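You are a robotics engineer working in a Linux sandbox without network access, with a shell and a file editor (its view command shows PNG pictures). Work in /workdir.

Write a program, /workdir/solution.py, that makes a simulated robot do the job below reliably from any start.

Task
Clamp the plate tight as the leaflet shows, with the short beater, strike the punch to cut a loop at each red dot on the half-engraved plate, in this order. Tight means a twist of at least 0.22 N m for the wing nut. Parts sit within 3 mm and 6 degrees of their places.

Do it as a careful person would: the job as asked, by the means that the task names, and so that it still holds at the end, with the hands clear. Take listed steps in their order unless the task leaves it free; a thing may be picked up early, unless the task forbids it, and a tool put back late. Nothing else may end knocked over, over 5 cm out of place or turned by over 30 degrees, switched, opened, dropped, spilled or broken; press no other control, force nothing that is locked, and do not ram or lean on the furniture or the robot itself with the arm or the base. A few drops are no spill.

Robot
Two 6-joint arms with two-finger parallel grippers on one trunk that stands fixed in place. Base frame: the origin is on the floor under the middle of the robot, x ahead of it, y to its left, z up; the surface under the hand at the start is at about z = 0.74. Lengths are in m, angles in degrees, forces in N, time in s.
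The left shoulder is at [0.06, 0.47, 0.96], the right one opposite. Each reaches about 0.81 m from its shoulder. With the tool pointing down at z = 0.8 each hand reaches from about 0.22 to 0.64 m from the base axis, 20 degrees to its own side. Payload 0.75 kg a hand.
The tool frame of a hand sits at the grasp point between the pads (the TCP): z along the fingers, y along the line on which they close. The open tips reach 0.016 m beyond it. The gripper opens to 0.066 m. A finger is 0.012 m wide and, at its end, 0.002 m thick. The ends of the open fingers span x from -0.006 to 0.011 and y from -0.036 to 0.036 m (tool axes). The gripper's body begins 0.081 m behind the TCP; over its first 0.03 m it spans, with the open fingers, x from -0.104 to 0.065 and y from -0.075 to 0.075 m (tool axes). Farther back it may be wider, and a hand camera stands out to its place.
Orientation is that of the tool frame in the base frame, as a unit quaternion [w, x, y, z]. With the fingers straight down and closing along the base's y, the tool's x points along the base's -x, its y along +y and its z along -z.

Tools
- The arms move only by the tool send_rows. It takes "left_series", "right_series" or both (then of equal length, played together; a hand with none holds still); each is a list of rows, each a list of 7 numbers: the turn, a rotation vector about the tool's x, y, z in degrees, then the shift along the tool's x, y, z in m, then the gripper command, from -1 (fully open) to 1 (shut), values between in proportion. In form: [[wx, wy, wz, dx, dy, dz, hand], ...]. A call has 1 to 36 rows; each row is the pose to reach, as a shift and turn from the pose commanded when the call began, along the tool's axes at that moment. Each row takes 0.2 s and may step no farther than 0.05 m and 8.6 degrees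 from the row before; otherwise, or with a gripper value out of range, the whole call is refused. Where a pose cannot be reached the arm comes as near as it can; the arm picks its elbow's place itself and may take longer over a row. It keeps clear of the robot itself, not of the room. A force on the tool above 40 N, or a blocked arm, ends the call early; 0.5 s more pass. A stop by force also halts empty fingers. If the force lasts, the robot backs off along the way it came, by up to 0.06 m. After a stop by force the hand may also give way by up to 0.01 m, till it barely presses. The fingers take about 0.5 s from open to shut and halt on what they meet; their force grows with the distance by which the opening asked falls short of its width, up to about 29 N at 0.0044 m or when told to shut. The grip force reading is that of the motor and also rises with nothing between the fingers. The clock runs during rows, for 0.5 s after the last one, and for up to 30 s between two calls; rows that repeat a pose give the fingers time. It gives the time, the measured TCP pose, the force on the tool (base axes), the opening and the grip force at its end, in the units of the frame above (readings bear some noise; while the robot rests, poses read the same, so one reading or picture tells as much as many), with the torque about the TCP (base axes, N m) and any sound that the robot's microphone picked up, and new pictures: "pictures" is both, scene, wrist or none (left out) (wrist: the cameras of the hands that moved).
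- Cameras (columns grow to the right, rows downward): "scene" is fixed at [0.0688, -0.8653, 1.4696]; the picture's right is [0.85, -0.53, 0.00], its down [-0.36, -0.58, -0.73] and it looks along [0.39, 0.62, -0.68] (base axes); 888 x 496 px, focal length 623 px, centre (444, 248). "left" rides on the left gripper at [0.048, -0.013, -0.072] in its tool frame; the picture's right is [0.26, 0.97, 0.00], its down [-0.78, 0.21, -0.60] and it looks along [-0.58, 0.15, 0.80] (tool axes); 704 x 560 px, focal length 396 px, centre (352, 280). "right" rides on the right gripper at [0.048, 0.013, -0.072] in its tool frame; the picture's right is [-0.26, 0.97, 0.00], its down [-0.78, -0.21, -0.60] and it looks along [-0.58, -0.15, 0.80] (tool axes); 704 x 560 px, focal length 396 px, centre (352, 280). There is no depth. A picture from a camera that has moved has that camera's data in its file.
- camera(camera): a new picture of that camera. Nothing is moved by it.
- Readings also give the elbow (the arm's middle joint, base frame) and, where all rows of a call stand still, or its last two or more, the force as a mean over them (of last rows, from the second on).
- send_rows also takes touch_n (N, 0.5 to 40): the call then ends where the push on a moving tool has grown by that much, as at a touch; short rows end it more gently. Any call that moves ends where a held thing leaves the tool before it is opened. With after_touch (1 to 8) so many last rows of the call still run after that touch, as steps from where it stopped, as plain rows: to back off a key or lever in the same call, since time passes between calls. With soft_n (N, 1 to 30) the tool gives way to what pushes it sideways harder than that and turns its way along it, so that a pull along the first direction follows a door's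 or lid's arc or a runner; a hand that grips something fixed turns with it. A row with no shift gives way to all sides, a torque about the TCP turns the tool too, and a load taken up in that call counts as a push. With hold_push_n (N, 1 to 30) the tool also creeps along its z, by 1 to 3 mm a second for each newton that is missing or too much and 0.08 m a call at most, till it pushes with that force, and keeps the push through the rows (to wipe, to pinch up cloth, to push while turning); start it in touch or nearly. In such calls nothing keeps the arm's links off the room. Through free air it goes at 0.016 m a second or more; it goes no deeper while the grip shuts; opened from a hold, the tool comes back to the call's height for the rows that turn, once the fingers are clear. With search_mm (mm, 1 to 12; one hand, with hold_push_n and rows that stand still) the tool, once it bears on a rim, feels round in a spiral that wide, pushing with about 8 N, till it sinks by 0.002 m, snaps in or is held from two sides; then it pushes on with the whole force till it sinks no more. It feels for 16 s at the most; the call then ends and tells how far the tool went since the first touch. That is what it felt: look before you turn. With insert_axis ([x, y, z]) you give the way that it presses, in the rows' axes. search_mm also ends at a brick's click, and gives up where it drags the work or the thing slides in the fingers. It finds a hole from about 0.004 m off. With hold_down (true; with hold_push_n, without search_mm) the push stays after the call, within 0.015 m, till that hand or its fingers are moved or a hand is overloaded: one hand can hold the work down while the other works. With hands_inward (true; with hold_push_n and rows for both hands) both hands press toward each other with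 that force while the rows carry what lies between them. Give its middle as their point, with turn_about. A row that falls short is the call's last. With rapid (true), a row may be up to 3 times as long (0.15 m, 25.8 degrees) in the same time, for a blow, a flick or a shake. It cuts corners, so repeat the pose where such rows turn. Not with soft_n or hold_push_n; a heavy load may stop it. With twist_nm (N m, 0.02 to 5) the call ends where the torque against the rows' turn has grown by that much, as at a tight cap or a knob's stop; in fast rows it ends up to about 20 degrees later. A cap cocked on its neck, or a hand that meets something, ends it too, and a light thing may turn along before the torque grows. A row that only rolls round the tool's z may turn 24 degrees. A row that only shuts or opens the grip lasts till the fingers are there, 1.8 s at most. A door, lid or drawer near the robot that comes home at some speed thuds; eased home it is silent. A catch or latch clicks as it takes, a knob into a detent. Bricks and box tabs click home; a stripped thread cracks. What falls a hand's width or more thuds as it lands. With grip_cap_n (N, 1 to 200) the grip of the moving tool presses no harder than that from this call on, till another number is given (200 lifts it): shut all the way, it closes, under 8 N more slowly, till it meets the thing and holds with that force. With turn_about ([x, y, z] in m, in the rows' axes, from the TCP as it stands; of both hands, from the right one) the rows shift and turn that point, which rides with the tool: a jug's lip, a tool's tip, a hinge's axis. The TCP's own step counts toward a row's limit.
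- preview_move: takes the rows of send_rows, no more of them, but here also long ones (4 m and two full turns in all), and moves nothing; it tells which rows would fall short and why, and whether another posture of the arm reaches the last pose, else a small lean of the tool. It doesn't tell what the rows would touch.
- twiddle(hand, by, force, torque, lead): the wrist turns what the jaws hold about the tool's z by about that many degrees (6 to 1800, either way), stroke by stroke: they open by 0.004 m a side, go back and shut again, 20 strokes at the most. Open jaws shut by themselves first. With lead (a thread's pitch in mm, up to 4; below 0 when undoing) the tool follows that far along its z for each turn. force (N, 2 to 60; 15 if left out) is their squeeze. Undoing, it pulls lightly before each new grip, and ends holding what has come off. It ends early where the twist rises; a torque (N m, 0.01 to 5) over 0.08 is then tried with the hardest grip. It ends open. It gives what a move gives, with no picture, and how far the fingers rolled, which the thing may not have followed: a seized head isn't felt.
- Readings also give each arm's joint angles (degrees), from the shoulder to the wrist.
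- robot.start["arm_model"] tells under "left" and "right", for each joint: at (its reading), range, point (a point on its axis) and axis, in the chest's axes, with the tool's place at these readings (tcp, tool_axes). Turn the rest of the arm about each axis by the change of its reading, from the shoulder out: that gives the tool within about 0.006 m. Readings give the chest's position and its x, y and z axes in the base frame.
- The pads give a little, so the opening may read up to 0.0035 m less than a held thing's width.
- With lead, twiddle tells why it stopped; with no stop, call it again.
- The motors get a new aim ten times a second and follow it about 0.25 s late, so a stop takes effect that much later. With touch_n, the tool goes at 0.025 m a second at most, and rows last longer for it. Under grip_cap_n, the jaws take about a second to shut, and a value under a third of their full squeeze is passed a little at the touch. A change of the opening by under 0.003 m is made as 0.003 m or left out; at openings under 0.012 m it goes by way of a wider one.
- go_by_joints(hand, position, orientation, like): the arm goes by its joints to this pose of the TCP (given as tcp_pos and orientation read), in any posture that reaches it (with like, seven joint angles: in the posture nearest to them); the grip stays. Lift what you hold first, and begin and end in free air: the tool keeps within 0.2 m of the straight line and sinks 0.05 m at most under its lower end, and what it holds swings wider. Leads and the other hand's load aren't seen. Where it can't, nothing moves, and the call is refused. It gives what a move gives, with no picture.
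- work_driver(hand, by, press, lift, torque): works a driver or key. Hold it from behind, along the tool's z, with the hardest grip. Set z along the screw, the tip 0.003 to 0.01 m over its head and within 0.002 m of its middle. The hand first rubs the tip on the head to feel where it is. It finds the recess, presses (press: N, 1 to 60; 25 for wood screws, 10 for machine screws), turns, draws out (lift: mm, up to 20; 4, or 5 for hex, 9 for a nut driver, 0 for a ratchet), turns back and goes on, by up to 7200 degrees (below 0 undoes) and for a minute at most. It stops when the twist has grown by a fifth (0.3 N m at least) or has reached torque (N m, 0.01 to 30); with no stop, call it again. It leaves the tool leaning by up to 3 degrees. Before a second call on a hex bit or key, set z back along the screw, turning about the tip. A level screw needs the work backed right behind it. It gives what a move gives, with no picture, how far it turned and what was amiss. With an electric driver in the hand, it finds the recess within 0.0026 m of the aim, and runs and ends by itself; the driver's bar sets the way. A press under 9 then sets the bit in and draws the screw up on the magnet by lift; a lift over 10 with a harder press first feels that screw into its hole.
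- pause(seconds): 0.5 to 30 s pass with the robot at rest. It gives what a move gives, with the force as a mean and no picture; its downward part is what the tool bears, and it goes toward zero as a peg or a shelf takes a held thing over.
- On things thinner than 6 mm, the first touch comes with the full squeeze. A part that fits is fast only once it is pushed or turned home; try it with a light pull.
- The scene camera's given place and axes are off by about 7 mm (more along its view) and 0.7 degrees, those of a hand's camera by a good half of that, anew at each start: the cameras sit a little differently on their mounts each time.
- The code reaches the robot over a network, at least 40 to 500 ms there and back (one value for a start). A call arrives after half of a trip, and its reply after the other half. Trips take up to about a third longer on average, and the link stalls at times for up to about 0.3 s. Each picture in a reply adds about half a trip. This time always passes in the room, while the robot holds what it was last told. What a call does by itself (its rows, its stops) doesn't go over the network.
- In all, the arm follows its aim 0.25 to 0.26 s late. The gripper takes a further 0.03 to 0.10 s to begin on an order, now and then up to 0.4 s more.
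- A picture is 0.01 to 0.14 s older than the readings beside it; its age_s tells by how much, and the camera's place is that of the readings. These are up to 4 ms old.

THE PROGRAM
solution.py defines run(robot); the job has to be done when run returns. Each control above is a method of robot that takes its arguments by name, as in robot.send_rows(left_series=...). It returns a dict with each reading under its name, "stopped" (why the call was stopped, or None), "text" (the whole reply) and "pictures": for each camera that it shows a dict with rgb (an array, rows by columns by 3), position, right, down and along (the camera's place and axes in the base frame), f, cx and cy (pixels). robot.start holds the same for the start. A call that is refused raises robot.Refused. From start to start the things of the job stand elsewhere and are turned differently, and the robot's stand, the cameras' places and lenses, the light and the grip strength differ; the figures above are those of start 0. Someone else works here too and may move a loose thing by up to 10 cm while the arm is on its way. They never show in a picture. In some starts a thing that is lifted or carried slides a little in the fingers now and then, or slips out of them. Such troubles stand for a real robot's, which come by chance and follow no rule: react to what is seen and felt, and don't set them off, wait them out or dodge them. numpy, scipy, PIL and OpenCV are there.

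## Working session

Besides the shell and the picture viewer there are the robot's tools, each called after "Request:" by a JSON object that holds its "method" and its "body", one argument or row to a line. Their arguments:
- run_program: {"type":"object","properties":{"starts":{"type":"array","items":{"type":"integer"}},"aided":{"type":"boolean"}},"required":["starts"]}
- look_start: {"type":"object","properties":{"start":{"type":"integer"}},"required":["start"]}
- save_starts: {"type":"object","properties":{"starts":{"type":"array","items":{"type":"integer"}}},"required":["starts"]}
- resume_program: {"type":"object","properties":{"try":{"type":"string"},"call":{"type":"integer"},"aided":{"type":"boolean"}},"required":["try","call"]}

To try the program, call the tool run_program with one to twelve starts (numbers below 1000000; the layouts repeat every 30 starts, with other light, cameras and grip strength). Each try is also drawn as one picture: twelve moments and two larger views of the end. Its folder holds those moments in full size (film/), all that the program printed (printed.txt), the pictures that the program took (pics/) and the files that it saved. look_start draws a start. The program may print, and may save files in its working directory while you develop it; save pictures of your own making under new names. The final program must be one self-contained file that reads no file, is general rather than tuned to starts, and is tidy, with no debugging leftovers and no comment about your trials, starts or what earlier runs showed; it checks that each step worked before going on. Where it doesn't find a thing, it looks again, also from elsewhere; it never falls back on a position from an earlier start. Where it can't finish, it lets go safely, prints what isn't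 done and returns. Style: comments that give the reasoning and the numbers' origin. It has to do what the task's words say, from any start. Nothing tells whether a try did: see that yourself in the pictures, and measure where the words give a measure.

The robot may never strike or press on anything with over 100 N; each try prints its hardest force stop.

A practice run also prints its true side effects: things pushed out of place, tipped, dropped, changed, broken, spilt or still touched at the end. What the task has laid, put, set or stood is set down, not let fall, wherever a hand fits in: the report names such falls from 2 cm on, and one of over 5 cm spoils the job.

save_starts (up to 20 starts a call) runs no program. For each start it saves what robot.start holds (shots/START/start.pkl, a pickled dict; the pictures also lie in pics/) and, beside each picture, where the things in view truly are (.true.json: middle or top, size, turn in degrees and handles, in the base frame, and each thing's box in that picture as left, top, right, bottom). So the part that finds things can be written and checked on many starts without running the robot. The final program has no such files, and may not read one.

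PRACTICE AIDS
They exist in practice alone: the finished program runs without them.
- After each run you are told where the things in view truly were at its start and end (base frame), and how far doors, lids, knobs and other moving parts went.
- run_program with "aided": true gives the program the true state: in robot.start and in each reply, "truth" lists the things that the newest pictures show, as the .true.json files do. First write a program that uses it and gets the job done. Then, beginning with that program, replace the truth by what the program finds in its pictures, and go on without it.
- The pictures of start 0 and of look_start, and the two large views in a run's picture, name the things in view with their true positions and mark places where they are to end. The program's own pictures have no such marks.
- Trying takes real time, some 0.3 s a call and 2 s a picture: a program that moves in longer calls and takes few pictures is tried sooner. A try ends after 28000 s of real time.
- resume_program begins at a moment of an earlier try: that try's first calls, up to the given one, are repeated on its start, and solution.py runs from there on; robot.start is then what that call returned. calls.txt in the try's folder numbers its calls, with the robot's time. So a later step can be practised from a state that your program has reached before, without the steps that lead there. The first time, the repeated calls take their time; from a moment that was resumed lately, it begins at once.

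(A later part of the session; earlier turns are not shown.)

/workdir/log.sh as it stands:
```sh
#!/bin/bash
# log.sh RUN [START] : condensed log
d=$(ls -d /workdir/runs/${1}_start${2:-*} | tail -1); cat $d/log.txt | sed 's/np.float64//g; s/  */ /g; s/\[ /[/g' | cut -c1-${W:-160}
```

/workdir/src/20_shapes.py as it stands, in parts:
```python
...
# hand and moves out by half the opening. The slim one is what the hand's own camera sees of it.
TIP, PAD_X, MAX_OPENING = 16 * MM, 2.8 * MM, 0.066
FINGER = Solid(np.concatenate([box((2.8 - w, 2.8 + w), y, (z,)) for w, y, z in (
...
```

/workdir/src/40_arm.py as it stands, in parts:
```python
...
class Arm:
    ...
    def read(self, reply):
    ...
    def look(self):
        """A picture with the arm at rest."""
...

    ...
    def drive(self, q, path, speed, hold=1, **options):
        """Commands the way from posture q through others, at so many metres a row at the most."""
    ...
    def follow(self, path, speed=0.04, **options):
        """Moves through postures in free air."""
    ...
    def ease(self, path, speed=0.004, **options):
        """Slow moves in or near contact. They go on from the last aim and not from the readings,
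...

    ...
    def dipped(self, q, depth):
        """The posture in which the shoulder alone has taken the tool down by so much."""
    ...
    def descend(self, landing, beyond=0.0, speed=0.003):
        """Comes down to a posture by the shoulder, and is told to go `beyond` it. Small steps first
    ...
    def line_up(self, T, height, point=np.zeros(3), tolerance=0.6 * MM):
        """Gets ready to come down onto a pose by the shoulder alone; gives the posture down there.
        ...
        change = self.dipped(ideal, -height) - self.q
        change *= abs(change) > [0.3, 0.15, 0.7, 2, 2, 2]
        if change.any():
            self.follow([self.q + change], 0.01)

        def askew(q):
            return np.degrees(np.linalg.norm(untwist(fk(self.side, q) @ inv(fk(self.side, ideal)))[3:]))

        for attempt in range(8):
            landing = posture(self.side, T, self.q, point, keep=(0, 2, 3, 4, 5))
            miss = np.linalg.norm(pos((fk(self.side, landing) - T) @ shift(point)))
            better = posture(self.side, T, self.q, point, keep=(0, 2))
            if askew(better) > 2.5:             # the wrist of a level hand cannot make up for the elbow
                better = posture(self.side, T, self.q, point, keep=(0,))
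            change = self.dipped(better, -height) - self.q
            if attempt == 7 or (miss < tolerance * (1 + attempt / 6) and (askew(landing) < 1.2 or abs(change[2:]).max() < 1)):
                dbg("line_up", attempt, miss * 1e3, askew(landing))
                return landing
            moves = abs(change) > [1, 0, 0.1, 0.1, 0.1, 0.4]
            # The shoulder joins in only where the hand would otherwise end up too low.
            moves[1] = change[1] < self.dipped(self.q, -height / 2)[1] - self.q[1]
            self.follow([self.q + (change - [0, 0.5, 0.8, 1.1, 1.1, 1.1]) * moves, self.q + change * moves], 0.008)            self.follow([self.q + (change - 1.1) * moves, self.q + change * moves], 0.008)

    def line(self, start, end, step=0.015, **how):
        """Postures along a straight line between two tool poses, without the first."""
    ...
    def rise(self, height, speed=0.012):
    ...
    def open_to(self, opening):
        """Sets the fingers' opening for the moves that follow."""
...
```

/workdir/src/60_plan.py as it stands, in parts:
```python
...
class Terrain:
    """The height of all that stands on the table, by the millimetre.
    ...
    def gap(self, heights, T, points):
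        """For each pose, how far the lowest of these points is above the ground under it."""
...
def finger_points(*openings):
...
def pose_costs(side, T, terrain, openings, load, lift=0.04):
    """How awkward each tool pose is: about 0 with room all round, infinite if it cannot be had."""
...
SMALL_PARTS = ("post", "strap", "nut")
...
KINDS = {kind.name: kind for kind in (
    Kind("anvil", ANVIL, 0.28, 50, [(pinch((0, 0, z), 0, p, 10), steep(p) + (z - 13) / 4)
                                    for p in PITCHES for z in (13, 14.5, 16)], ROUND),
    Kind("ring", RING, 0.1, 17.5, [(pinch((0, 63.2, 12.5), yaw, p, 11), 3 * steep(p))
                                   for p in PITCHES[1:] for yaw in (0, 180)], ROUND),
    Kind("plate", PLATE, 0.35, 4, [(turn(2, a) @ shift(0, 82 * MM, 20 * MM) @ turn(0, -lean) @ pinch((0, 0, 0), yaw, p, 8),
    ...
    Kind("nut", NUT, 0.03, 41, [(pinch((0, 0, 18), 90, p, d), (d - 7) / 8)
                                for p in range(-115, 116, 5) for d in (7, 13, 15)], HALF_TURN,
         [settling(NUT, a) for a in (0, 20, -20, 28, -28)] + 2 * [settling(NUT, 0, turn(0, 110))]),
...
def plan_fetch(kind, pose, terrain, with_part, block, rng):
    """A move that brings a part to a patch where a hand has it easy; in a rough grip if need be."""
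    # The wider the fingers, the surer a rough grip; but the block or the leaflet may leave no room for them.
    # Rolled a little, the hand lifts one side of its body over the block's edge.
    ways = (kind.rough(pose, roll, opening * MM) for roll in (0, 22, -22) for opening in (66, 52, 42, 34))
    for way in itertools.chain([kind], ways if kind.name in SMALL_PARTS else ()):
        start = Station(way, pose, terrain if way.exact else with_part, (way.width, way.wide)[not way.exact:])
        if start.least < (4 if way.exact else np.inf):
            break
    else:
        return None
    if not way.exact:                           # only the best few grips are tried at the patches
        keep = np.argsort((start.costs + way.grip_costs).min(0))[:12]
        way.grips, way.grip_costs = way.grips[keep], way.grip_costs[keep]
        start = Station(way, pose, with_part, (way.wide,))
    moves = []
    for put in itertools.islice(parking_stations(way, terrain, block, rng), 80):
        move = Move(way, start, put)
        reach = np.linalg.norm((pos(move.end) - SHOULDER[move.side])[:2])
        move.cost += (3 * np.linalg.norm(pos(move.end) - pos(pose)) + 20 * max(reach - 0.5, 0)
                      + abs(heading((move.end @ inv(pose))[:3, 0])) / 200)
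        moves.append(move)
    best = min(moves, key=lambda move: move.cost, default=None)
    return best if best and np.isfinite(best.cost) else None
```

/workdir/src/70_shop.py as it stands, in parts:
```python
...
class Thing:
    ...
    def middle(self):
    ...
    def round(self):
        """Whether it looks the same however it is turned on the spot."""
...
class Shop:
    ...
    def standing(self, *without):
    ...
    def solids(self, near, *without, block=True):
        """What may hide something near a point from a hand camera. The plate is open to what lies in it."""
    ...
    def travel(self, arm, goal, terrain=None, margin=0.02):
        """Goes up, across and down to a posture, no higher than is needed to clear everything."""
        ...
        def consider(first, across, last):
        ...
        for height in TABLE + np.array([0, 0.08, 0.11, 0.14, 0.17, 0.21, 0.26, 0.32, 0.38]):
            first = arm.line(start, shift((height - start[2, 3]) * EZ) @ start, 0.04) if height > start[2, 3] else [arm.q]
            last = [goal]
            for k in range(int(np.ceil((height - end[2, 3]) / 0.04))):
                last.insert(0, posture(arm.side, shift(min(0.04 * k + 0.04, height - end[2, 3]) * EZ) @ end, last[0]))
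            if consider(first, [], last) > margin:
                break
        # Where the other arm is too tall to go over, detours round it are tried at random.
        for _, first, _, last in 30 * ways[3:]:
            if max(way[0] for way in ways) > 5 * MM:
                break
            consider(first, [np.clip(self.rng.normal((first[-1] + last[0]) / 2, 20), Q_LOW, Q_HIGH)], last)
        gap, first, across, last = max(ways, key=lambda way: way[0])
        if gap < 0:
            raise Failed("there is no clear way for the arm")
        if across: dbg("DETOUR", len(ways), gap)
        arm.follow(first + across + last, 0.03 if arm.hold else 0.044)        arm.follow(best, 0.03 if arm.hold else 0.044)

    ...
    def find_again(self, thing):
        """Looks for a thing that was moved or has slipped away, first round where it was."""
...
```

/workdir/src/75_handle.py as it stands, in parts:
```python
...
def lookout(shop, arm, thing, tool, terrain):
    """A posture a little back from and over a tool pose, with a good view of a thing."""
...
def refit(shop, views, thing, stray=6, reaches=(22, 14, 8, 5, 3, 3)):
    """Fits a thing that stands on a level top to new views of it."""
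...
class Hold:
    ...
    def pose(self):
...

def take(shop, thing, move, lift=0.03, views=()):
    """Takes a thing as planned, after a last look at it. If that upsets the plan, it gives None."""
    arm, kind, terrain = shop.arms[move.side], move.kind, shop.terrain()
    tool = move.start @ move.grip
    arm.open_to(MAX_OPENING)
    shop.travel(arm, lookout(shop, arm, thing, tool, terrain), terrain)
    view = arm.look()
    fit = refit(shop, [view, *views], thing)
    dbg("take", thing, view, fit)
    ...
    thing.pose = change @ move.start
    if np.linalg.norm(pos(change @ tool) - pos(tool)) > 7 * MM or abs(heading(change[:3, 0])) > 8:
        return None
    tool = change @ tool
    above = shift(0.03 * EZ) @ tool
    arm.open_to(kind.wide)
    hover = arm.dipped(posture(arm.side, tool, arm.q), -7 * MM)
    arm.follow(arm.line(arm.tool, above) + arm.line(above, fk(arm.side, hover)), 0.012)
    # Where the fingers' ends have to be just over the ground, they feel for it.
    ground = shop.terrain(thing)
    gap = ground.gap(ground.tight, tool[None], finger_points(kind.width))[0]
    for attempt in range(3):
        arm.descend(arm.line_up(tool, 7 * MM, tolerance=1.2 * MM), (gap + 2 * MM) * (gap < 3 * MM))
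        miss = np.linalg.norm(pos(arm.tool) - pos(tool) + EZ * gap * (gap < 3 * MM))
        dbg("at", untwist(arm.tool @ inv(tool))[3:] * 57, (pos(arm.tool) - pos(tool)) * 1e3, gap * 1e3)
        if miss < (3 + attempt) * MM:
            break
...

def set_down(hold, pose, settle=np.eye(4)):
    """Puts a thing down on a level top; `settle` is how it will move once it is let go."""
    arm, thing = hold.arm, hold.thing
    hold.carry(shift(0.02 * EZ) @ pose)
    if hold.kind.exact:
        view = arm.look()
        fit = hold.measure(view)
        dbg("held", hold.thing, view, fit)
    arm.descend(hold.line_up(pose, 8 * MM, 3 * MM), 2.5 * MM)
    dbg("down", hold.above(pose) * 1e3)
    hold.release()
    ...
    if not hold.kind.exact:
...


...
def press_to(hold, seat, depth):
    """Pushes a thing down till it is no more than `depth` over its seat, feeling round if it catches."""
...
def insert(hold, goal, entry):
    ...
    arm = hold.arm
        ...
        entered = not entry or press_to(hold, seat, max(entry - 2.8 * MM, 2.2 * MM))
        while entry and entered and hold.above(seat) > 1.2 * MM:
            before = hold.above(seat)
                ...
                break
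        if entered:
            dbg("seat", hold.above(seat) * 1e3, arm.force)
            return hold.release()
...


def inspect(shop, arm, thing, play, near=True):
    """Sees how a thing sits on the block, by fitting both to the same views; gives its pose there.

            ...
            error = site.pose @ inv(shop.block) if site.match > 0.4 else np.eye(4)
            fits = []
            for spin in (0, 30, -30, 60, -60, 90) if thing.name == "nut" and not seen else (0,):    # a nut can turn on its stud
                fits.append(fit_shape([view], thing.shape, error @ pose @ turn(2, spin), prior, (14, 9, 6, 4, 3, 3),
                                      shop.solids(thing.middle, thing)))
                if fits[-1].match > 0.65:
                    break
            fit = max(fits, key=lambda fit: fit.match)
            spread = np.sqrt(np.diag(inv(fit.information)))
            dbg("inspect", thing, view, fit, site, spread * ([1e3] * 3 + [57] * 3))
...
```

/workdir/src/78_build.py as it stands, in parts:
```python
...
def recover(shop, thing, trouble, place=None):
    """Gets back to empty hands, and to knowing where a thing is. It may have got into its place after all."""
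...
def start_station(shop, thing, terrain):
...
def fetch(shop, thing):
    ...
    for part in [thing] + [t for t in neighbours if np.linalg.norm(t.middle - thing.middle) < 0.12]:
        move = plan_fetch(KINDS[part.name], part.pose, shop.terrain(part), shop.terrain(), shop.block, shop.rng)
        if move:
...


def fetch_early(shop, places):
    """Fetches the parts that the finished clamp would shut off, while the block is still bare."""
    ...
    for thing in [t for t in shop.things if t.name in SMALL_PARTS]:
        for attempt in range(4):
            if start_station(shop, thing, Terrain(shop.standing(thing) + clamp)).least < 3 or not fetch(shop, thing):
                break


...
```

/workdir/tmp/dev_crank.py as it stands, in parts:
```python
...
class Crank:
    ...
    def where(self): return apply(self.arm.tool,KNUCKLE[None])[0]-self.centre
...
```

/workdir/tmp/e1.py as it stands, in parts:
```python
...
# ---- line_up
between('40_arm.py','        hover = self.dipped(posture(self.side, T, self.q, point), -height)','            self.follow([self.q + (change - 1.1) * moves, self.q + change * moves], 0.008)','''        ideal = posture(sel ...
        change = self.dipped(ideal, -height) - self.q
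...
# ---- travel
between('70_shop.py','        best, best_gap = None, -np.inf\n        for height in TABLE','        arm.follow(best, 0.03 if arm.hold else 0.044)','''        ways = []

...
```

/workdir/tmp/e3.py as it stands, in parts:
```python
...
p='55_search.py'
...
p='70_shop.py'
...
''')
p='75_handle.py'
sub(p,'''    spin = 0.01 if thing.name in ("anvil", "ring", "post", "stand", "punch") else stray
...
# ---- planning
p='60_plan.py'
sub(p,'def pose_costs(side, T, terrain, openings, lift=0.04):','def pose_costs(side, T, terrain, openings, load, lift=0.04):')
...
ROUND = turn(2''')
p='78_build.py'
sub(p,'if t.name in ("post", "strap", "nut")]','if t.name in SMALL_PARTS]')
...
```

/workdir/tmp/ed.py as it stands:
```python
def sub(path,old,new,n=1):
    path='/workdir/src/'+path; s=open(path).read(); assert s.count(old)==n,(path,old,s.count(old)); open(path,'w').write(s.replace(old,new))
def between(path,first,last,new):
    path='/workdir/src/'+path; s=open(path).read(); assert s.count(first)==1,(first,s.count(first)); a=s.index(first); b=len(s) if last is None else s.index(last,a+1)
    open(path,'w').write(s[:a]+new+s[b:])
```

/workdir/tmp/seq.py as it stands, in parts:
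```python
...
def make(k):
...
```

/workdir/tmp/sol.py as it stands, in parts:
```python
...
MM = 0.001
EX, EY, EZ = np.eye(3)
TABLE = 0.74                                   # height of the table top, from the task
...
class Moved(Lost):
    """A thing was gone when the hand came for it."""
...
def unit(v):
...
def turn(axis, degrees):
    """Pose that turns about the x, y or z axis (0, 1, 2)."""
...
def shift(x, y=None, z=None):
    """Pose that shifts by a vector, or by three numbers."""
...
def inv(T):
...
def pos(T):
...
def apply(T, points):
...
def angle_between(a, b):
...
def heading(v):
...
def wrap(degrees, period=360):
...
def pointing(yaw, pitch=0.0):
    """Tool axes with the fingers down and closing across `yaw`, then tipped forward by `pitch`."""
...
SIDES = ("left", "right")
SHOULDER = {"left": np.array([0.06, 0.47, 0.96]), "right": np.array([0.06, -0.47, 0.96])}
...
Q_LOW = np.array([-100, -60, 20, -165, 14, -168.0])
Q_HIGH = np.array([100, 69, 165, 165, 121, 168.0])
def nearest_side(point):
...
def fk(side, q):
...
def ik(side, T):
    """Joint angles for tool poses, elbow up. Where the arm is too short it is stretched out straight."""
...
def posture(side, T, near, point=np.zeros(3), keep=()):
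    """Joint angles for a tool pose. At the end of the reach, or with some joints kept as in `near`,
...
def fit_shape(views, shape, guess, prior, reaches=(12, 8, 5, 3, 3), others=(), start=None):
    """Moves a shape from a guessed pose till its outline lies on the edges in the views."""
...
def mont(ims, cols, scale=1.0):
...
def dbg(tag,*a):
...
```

```bash
cd /workdir/tmp && cat > e2.py <<'E'
from ed import *
sub('70_shop.py','''        arm.follow(first + across + last, 0.03 if arm.hold else 0.044)        arm.follow(best, 0.03 if arm.hold else 0.044)''','''        arm.follow(first + across + last, 0.03 if arm.hold else 0.044)''')
sub('70_shop.py','''        for _, first, _, last in 30 * ways[3:]:
            if max(way[0] for way in ways) > 5 * MM:
                break
            consider(first, [np.clip(self.rng.normal((first[-1] + last[0]) / 2, 20), Q_LOW, Q_HIGH)], last)
''','''        if max(way[0] for way in ways) < 0:
            for _, first, _, last in 30 * ways[3:]:
                via = np.clip(self.rng.normal((first[-1] + last[0]) / 2, 20), Q_LOW, Q_HIGH)
                if consider(first, [via], last) > margin / 2:
                    break
''')
sub('40_arm.py','''self.q + change * moves], 0.008)            self.follow([self.q + (change - 1.1) * moves, self.q + change * moves], 0.008)''','self.q + change * moves], 0.008)')

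# ---- take split, nut seating, inspect
between('75_handle.py','def take(shop, thing, move','    # Where the fingers\' ends have to be just over the ground','''def approach(shop, arm, thing, tool, opening, views=()):
    """Brings a hand just over a tool pose at a thing, after a last look at it. Gives that pose as it
    has to be now, or None if the thing is so far off that the plan is upset."""
    terrain = shop.terrain()
    arm.open_to(MAX_OPENING)
    shop.travel(arm, lookout(shop, arm, thing, tool, terrain), terrain)
    view = arm.look()
    fit = refit(shop, [view, *views], thing)
    dbg("take", thing, view, fit)
    if fit.match < 0.45:
        raise Moved(thing)
    change, thing.pose = fit.pose @ inv(thing.pose), fit.pose
    if np.linalg.norm(pos(change @ tool) - pos(tool)) > 7 * MM or abs(heading(change[:3, 0])) > 8:
        return None
    tool = change @ tool
    above, hover = shift(0.03 * EZ) @ tool, arm.dipped(posture(arm.side, tool, arm.q), -7 * MM)
    arm.open_to(opening)
    arm.follow(arm.line(arm.tool, above) + arm.line(above, fk(arm.side, hover)), 0.012)
    return tool


def take(shop, thing, move, lift=0.03, views=()):
    """Takes a thing as planned. If it does not lie as the plan had it, this gives None."""
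    arm, kind = shop.arms[move.side], move.kind
    thing.pose = move.start
    tool = approach(shop, arm, thing, move.start @ move.grip, kind.wide, views)
    if tool is None:
        return None
''')
sub('75_handle.py','''def set_down(hold, pose''','''def rake(shop, thing, pull):
    """Hooks the fingers behind a part and draws it nearer; it may tumble on the way."""
    arm = shop.arms[pull.side]
    tool = approach(shop, arm, thing, pull.tool, RAKE_OPENING)
    if tool is not None:
        arm.descend(arm.line_up(tool, 7 * MM, tolerance=1.5 * MM), RAKE_PRESS)
        dbg("hooked", (pos(arm.tool) - pos(tool)) * 1e3, arm.force, arm.look())
        pressed = fk(arm.side, arm.aim)
        arm.ease(arm.line(pressed, shift(pull.way) @ pressed, 0.01), 0.005)
        dbg("raked", (pos(arm.tool) - pos(tool)) * 1e3, arm.force, arm.look())
        arm.rise(0.04)
        thing.pose = shift(pull.way / 2) @ thing.pose
        shop.find_again(thing)


def set_down(hold, pose''')
between('75_handle.py','        while entry and entered and hold.above(seat) > 1.2 * MM:','        if entered:\n            dbg("seat"','''        # A nut slides the last bit by itself; more pushing would only cock it in the fingers.
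        enough = (4.2 if hold.thing.name == "nut" else 1.2) * MM
        while entry and entered and hold.above(seat) > enough:
            before = hold.above(seat)
            down = min(before + 3 * MM, 8 * MM)
            arm.drive(arm.q, arm.line(arm.tool, shift(0, 0, -down) @ arm.tool, 0.004), 0.003)
            entered = press_to(hold, seat, max(before - 2 * MM, 2.8 * MM, enough))
            if before < 3.5 * MM:
                break
''')
sub('75_handle.py','''            fits = []
            for spin in (0, 30, -30, 60, -60, 90) if thing.name == "nut" and not seen else (0,):    # a nut can turn on its stud
                fits.append(fit_shape([view], thing.shape, error @ pose @ turn(2, spin), prior, (14, 9, 6, 4, 3, 3),
                                      shop.solids(thing.middle, thing)))
                if fits[-1].match > 0.65:
                    break
            fit = max(fits, key=lambda fit: fit.match)
''','''            fits = []
            for guess in [np.eye(4)] + ON_A_STUD * (thing.name in ("strap", "nut") and not seen):
                fits.append(fit_shape([view], thing.shape, error @ pose @ guess, prior, (14, 9, 6, 4, 3, 3),
                                      shop.solids(thing.middle, thing)))
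                if fits[-1].match > 0.65:
                    break
            fit = max(fits, key=lambda fit: fit.match + 0.1 * (fit is fits[0]))
''')
sub('75_handle.py','''def inspect(shop, arm''','''# What else a strap or a nut can do on its stud: swing round, or sit cocked on the tip.
ON_A_STUD = [*turn(2, [20, -20, 40, -40, 60, -60, 90]),
             *(shift(6 * MM * EZ) @ turn(axis, a) for a in (15, -15, 30, -30) for axis in (0, 1))]


def inspect(shop, arm''')

# ---- planning
sub('60_plan.py','for p in range(-115, 116, 5) for d in (7, 13, 15)]','for p in range(-180, 180, 5) for d in (7, 13, 15)]')
sub('60_plan.py','''    for way in itertools.chain([kind], ways if kind.name in SMALL_PARTS else ()):''','''    # A nut on its side is too low for that; its wings slip under the fingers.
    askew = kind.name in SMALL_PARTS and not (kind.name == "nut" and pose[2, 2] < 0.9)
    for way in itertools.chain([kind], ways if askew else ()):''')
s=open('/workdir/src/60_plan.py').read()
s+='''

# A narrow gap between the fingers keeps the part in the middle. So much overtravel presses with about 5 N.
RAKE_OPENING, RAKE_PRESS = 6 * MM, 9 * MM


def plan_rake(kind, pose, terrain):
    """For a part that no grip suits: the best way to draw it nearer with the fingers' sloping
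    undersides, their ends reaching over its crest and as far down behind it as may be."""
    corners = apply(pose, kind.shape.corners)
    top, alone, fingers = corners[:, 2].max(), Terrain([(kind.shape, pose)], 0), finger_points(RAKE_OPENING)
    crest = corners[corners[:, 2] > top - 6 * MM].mean(0)
    pulls = []
    for side in SIDES:
        swing, pitch, beyond = np.array(list(itertools.product(range(-45, 46, 5), range(20, 62, 3), range(4, 32, 3)))).T
        yaw = heading(crest - SHOULDER[side]) + swing
        tools = shift(crest) @ turn(2, yaw) @ shift(beyond * MM, 0, 0) @ pointing(0, pitch) @ shift(-FINGER_END)
        tools = shift(0, 0, -alone.gap(alone.tight, tools, fingers)) @ tools
        ends = pos(tools @ shift(FINGER_END))[:, 2]
        sunk = shift(0, 0, np.maximum(TABLE + MM - ends, -RAKE_PRESS)) @ tools
        costs = np.where(top - ends > 5 * MM, (ends - top) / (4 * MM), np.inf)
        worst = pose_costs(side, shift(MM * EZ) @ tools, terrain, (RAKE_OPENING,), 0, 0.02)
        for length in np.arange(1, 7) * 0.01:
            ways = -length * turn(2, yaw)[:, :3, 0]
            k = np.flatnonzero(np.isfinite(costs + worst))
            worst[k] = np.maximum(worst[k], pose_costs(side, shift(ways[k]) @ sunk[k], terrain, (RAKE_OPENING,), 0))
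            # The part needs bare table to move on.
            worst[k] += np.where(terrain.gap(terrain.wide, shift(ways[k] + 3 * MM * EZ) @ pose, kind.shape.corners) < 0, np.inf, 0)
            total = costs + worst - length * np.cos(np.radians(swing)) / 0.03
            best = np.argmin(total)
            if length > 0.015 and np.isfinite(total[best]):
                pulls.append(SimpleNamespace(side=side, tool=tools[best], way=ways[best], cost=total[best]))
    return min(pulls, key=lambda pull: pull.cost, default=None)
'''
open('/workdir/src/60_plan.py','w').write(s)
sub('20_shapes.py','TIP, PAD_X, MAX_OPENING = 16 * MM, 2.8 * MM, 0.066','PAD_X, MAX_OPENING = 2.8 * MM, 0.066\nFINGER_END = np.array([7.8, 0, 16]) * MM        # the corner on the camera\'s side, which is the lower one')
between('78_build.py','        move = plan_fetch(KINDS[part.name]','def fetch_early','''        kind, terrain = KINDS[part.name], shop.terrain(part)
        move = plan_fetch(kind, part.pose, terrain, shop.terrain(), shop.block, shop.rng)
        pull = not move and plan_rake(kind, part.pose, terrain)
        if move or pull:
            if move: dbg("fetch", part, move.kind.exact, move.side, move.cost, pos(move.start), pos(move.end))
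            else: dbg("rake", part, pull.side, pull.cost, pos(part.pose), pull.way * 1e3, angle_between(pull.tool[:3, 2], -EZ), (pos(pull.tool @ shift(FINGER_END))[2] - TABLE) * 1e3)
            try:
                if pull:
                    rake(shop, part, pull)
                elif hold := take(shop, part, move):
                    set_down(hold, move.end, move.settle)
            except (Lost, Stopped) as trouble:
                recover(shop, part, trouble)
            return True
    return False


''')
sub('78_build.py','for attempt in range(4):\n            if start_station','for attempt in range(8):\n            if start_station')
E
python3 e2.py && cd .. && ./build.sh r && python3 --version && cd tmp && cat > far2.py <<'E'
from seq import *
for k in (3,13,16,18,19,23,26,29):
    shop=make(k)
    for t in shop.things:
        if t.name=='nut' and (t.middle[0]>.55 or abs(t.middle[1])<.2):
            a=start_station(shop,t,shop.terrain(t)).least
            if a>=3.5:
                t0=time.time(); p=plan_rake(KINDS['nut'],t.pose,shop.terrain(t))
                r=t.middle-SHOULDER[nearest_side(t.middle)]
                print(k,(t.middle*1e3).round(),'least %.1f'%a,'reach %.0f at %.0f'%(np.hypot(*r[:2])*1e3,heading(r)),'xrel %.0f'%wrap(heading(t.pose[:3,0])-heading(r),180),'zrel %.0f'%wrap(heading(t.pose[:3,2])-heading(r)),
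                  p and (p.side,round(p.cost,1),(p.way*1e3).round(),'pitch %.0f'%angle_between(p.tool[:3,2],-EZ),'end',((pos(p.tool@shift(FINGER_END))-t.middle*[1,1,0]-[0,0,TABLE])*1e3).round(),ik(p.side,p.tool).round()),'%.0fs'%(time.time()-t0),flush=True)
E
python3 far2.py
```

```text
built 2966
Python 3.13.15
3 [ 684. -164.  747.] least inf reach 695 at 26 xrel 50 zrel 140 None 1s
13 [631. -44. 747.] least inf reach 712 at 37 xrel -81 zrel 9 None 1s
16 [ 649. -228.  747.] least inf reach 637 at 22 xrel 14 zrel 104 ('right', np.float64(-6.3), array([-48., -36.,  -0.]), 'pitch 29', 'end', array([29., 12.,  0.]), array([ 20.,  63.,  48.,  12.,  41., -24.])) 1s
18 [ 703. -265.  747.] least inf reach 675 at 18 xrel -41 zrel -131 ('right', np.float64(-4.8), array([-47., -37.,  -0.]), 'pitch 41', 'end', array([27., 26.,  3.]), array([ 15.,  69.,  42.,  28.,  34., -42.])) 1s
19 [ 620. -220.  747.] least inf reach 613 at 24 xrel -64 zrel -154 ('right', np.float64(-6.7), array([-55., -25.,  -0.]), 'pitch 26', 'end', array([33., 19., -0.]), array([24., 60., 54.,  0., 40., -0.])) 1s
23 [ 683. -151.  747.] least inf reach 700 at 27 xrel 49 zrel -41 ('right', np.float64(-3.1), array([-25., -16.,  -0.]), 'pitch 44', 'end', array([19., 18.,  5.]), array([ 27.,  69.,  42.,  10.,  26., -13.])) 1s
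26 [ 755. -262.  747.] least inf reach 725 at 17 xrel 48 zrel -42 ('right', np.float64(-0.5), array([-20.,  -4.,  -0.]), 'pitch 47', 'end', array([ 6.,  6., 14.]), array([ 18.,  68.,  43., -12.,  23.,  15.])) 1s
```

```bash
cd /workdir/tmp && cat > top.py <<'E'
from seq import *
ims=[]
for k,c in ((3,(684,-164)),(13,(631,-44)),(23,(683,-151)),(26,(755,-262)),(18,(703,-265)),(19,(620,-220))):
    shop=make(k); T=Terrain(shop.standing(),0); i,j=((np.array(c)*MM-T.CORNER)/MM).astype(int)
    h=(T.tight[i-130:i+70,j-130:j+70]-TABLE)/MM
    im=cv2.applyColorMap(np.clip(h*6,0,255).astype(np.uint8),cv2.COLORMAP_TURBO)[::-1,::-1]
    im=cv2.resize(im,None,fx=2.2,fy=2.2,interpolation=cv2.INTER_NEAREST)
    r=unit(np.array(c)*MM-SHOULDER['right'][:2]); p=np.array([70,70])*2.2
    cv2.line(im,tuple(p.astype(int)),tuple((p+r[::-1]*250).astype(int)),(255,255,255),1); cv2.putText(im,str(k),(5,430),0,.8,(255,255,255),2)
    ims.append(im)
cv2.imwrite('a.png',mont(ims,3))
E
python3 top.py; cd ..; W=170 ./log.sh 058 103 | grep -v -E "descend|line_up|anchor" | head -60
```

```text
[47 102s] find stand 0 [(0.68)]
[47 102s] find ring 0 [(0.97)]
[47 102s] find plate 0 [(0.92)]
[47 102s] find beater 0 [(0.98)]
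[47 102s] find strap 0 [(0.99), (0.97), (0.93)]
[47 102s] find nut 0 [(0.96), (0.95), (0.96)]
[47 102s] find anvil 0 [(0.85)]
[47 102s] find post 0 [(0.81), (0.84), (0.68)]
[47 102s] STATE cal at call 47
[47 102s] fetch nut False right 7.877 [0.63 -0.05 0.75] [0.53 -0.32 0.75]
[50 141s] take nut m0.96/91 [-0.8 -0.1 1.3] #1
[53 146s] at [0.01 -0.08 -0.09] [0.89 0.68 -1. ] 5.6679845
[54 148s] width 0
[54 148s] TROUBLE the nut is not in the hand
[57 151s] dropped nut [0.63 -0.05 0.75] [-139.4 -139.9 -23.4] y-37.0 t110 [185.8 -78.7 -23.4] y-155.0 t110 #2
[62 162s] find nut 0 [(0.84)] [650.86 -38.51 750.81] [-0. 0.94 -0.34]
[62 162s] STATE fetched at call 62
[62 162s] plan anvil left True 0.3888 0.3888 0 10 10
[65 202s] take anvil m0.70/189 [1.6 -2. -1.2] #3
[71 210s] at [-0.08 -0.19 -0.1 ] [0.06 0.66 0.29] 4.1835904
[72 212s] width 0.049
[73 214s] lifted anvil 7.307 6.243 [2.81 0.28] [-0.7 0. -7.9]
[77 223s] align anvil m0.90/182 m0.96/159 [0.12 -0.31 0.68] [7.12 0.02 19.57] #4
[82 229s] align anvil m0.94/183 m0.94/140 [0.16 -0.74 0.79] [7.18 0.01 19.52] #5
[85 233s] press 2.751 2.5 [-4.9 4.8 1.4] [-0.84 0.46]
[86 236s] press 2.405 2.5 [0.9 -0.4 5.6] [-0.32 0.43]
[87 237s] press 2.296 2.8 [-2.9 5. 5.8] [0.22 -0.6 ]
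[87 237s] seat 2.296 [-2.9 5. 5.8]
[91 242s] inspect anvil m0.96/126 m0.94/201 [0.3 0.23 0.41 0.71 0.6 0.01] #6
[91 242s] met anvil [-0.31 -0.55 -0.3 ] 0.6626 -45
[91 242s] STATE p0 at call 91
[91 242s] plan ring left True 0.07278 0.07278 0 0 0
[93 253s] take ring m1.00/233 [-1.2 0.7 -1.4] #7
[96 259s] at [-0.26 -0.16 0.03] [-0.24 -0.71 -0.79] 6.5256953
[97 261s] width 0.0154
[98 263s] lifted ring 8.297 7.842 [2.84 0.74] [-1.1 -0.2 -6.6]
[105 274s] align ring m0.94/48 m1.00/21 [-0.55 -0.5 0.06] [2.16 -62.62 22.01] #8
[111 282s] align ring m0.96/47 m1.00/14 [-0.45 -0.57 0.26] [2.11 -62.58 22.06] #9
[113 284s] align ring m1.00/48 m1.00/14 [-0.42 -0.58 0.34] [2.01 -62.56 22.04] #10
[115 286s] press 2.536 2.2 [-4.4 3.9 2.8] [-1.42 0.79]
[116 289s] press 0.7402 2.2 [-2.1 2.1 3.7] [-1. 0.17]
[116 289s] seat 0.7402 [-2.1 2.1 3.7]
[120 295s] inspect ring m0.89/64 m0.88/120 [0.28 0.5 1.14 1.08 0.89 0.01] #11
[122 302s] inspect ring m0.77/185 m0.89/169 [0.11 0.1 0.2 0.25 0.24 0.01] #12
[122 302s] met ring [-0.85 0.45 0.02] 0.2588 52.5
[122 302s] STATE p1 at call 122
[122 302s] plan plate left True 0.1786 0.1786 0 11 12
[124 308s] take plate m0.78/347 [-1.6 -1.2 0.9] #13
[128 316s] at [-0.02 -0.41 0.04] [0.81 -0. 0.24] 12.156606
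[129 317s] width 0.004
[130 319s] lifted plate 6.587 5.476 [2.37 0.67] [0.7 -0.1 -8.4]
[133 328s] align plate m0.69/32 m0.93/30 [-0.4 -0.08 0.06] [-10.81 -76.35 43.37] #14
[134 329s] align plate m0.97/32 m1.00/20 [-0.33 -0.18 -0.18] [-10.23 -76.06 43.37] #15
[137 333s] press 0.04813 2.2 [-14.1 8.9 2.8] [-0.64 0.09]
[137 333s] seat 0.04813 [-14.1 8.9 2.8]
[141 338s] inspect plate m0.82/165 m0.92/128 [0.11 0.22 0.26 0.51 0.38 0.29] #16
[141 338s] met plate [0.23 -0.82 1.15] 0.5412 3.109
[141 338s] STATE p2 at call 141
[141 338s] plan post left True 2.559 2.559 0 38 38
[143 349s] take post m0.70/112 [1.8 -3.1 2.1] #17
```

View /workdir/tmp/a.png

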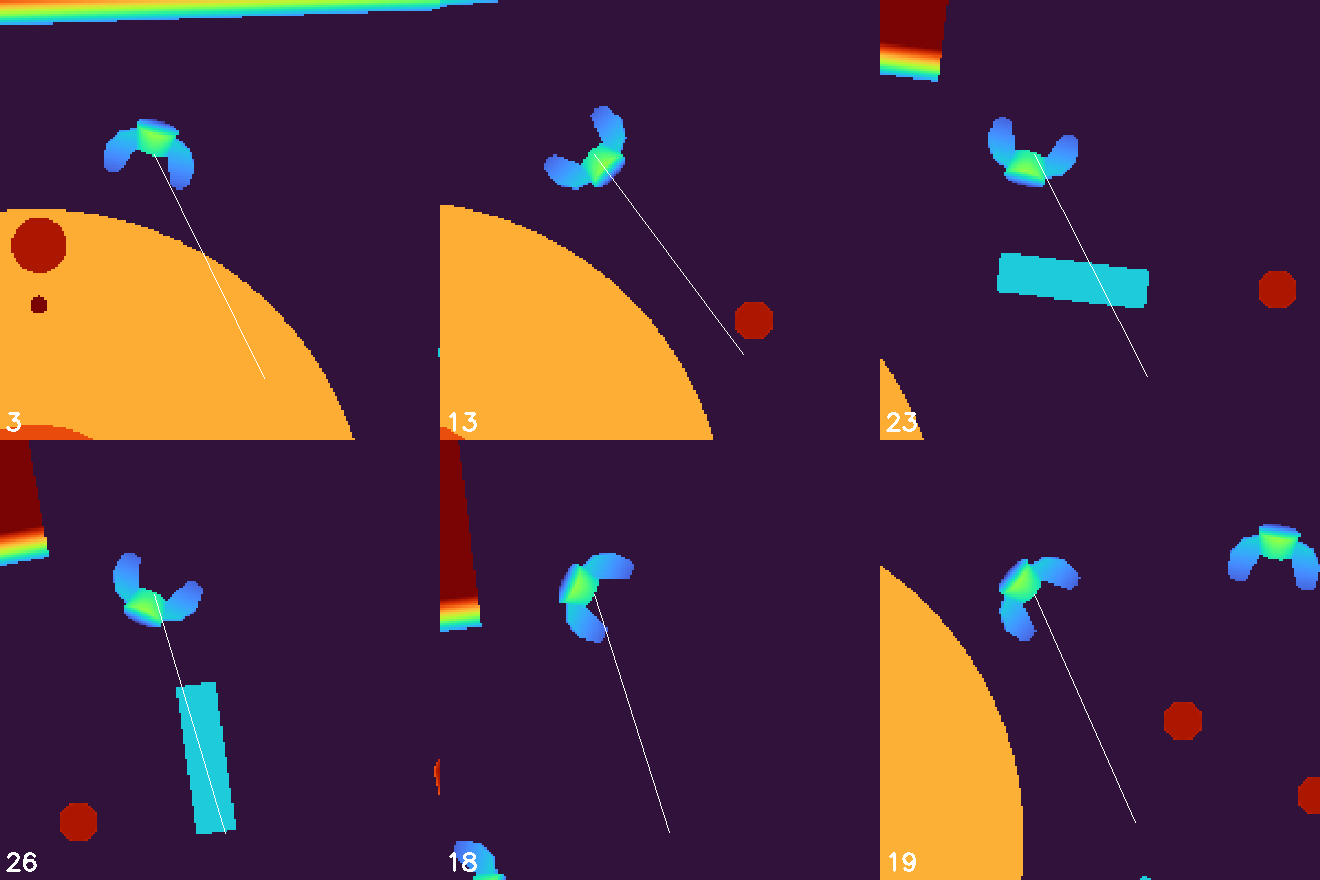

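```bash
cd /workdir; wc -l src/*
```

```text
   208 src/10_kin.py
   190 src/20_shapes.py
   222 src/30_vision.py
   253 src/40_arm.py
   120 src/50_calib.py
   219 src/55_search.py
   289 src/60_plan.py
    52 src/65_places.py
   224 src/70_shop.py
   316 src/75_handle.py
   119 src/78_build.py
   225 src/80_screw.py
   366 src/85_strike.py
    37 src/90_run.py
     5 src/dev_a.py
     5 src/dev_b.py
    19 src/dev_c.py
    24 src/dev_close.py
    16 src/dev_d.py
    25 src/dev_e.py
    13 src/dev_f.py
    20 src/dev_g.py
    17 src/dev_h.py
    20 src/dev_p.py
    15 src/dev_r.py
    33 src/dev_survey.py
    36 src/dev_t.py
    15 src/dev_u.py
   111 src/dev_util.py
  3214 total
```

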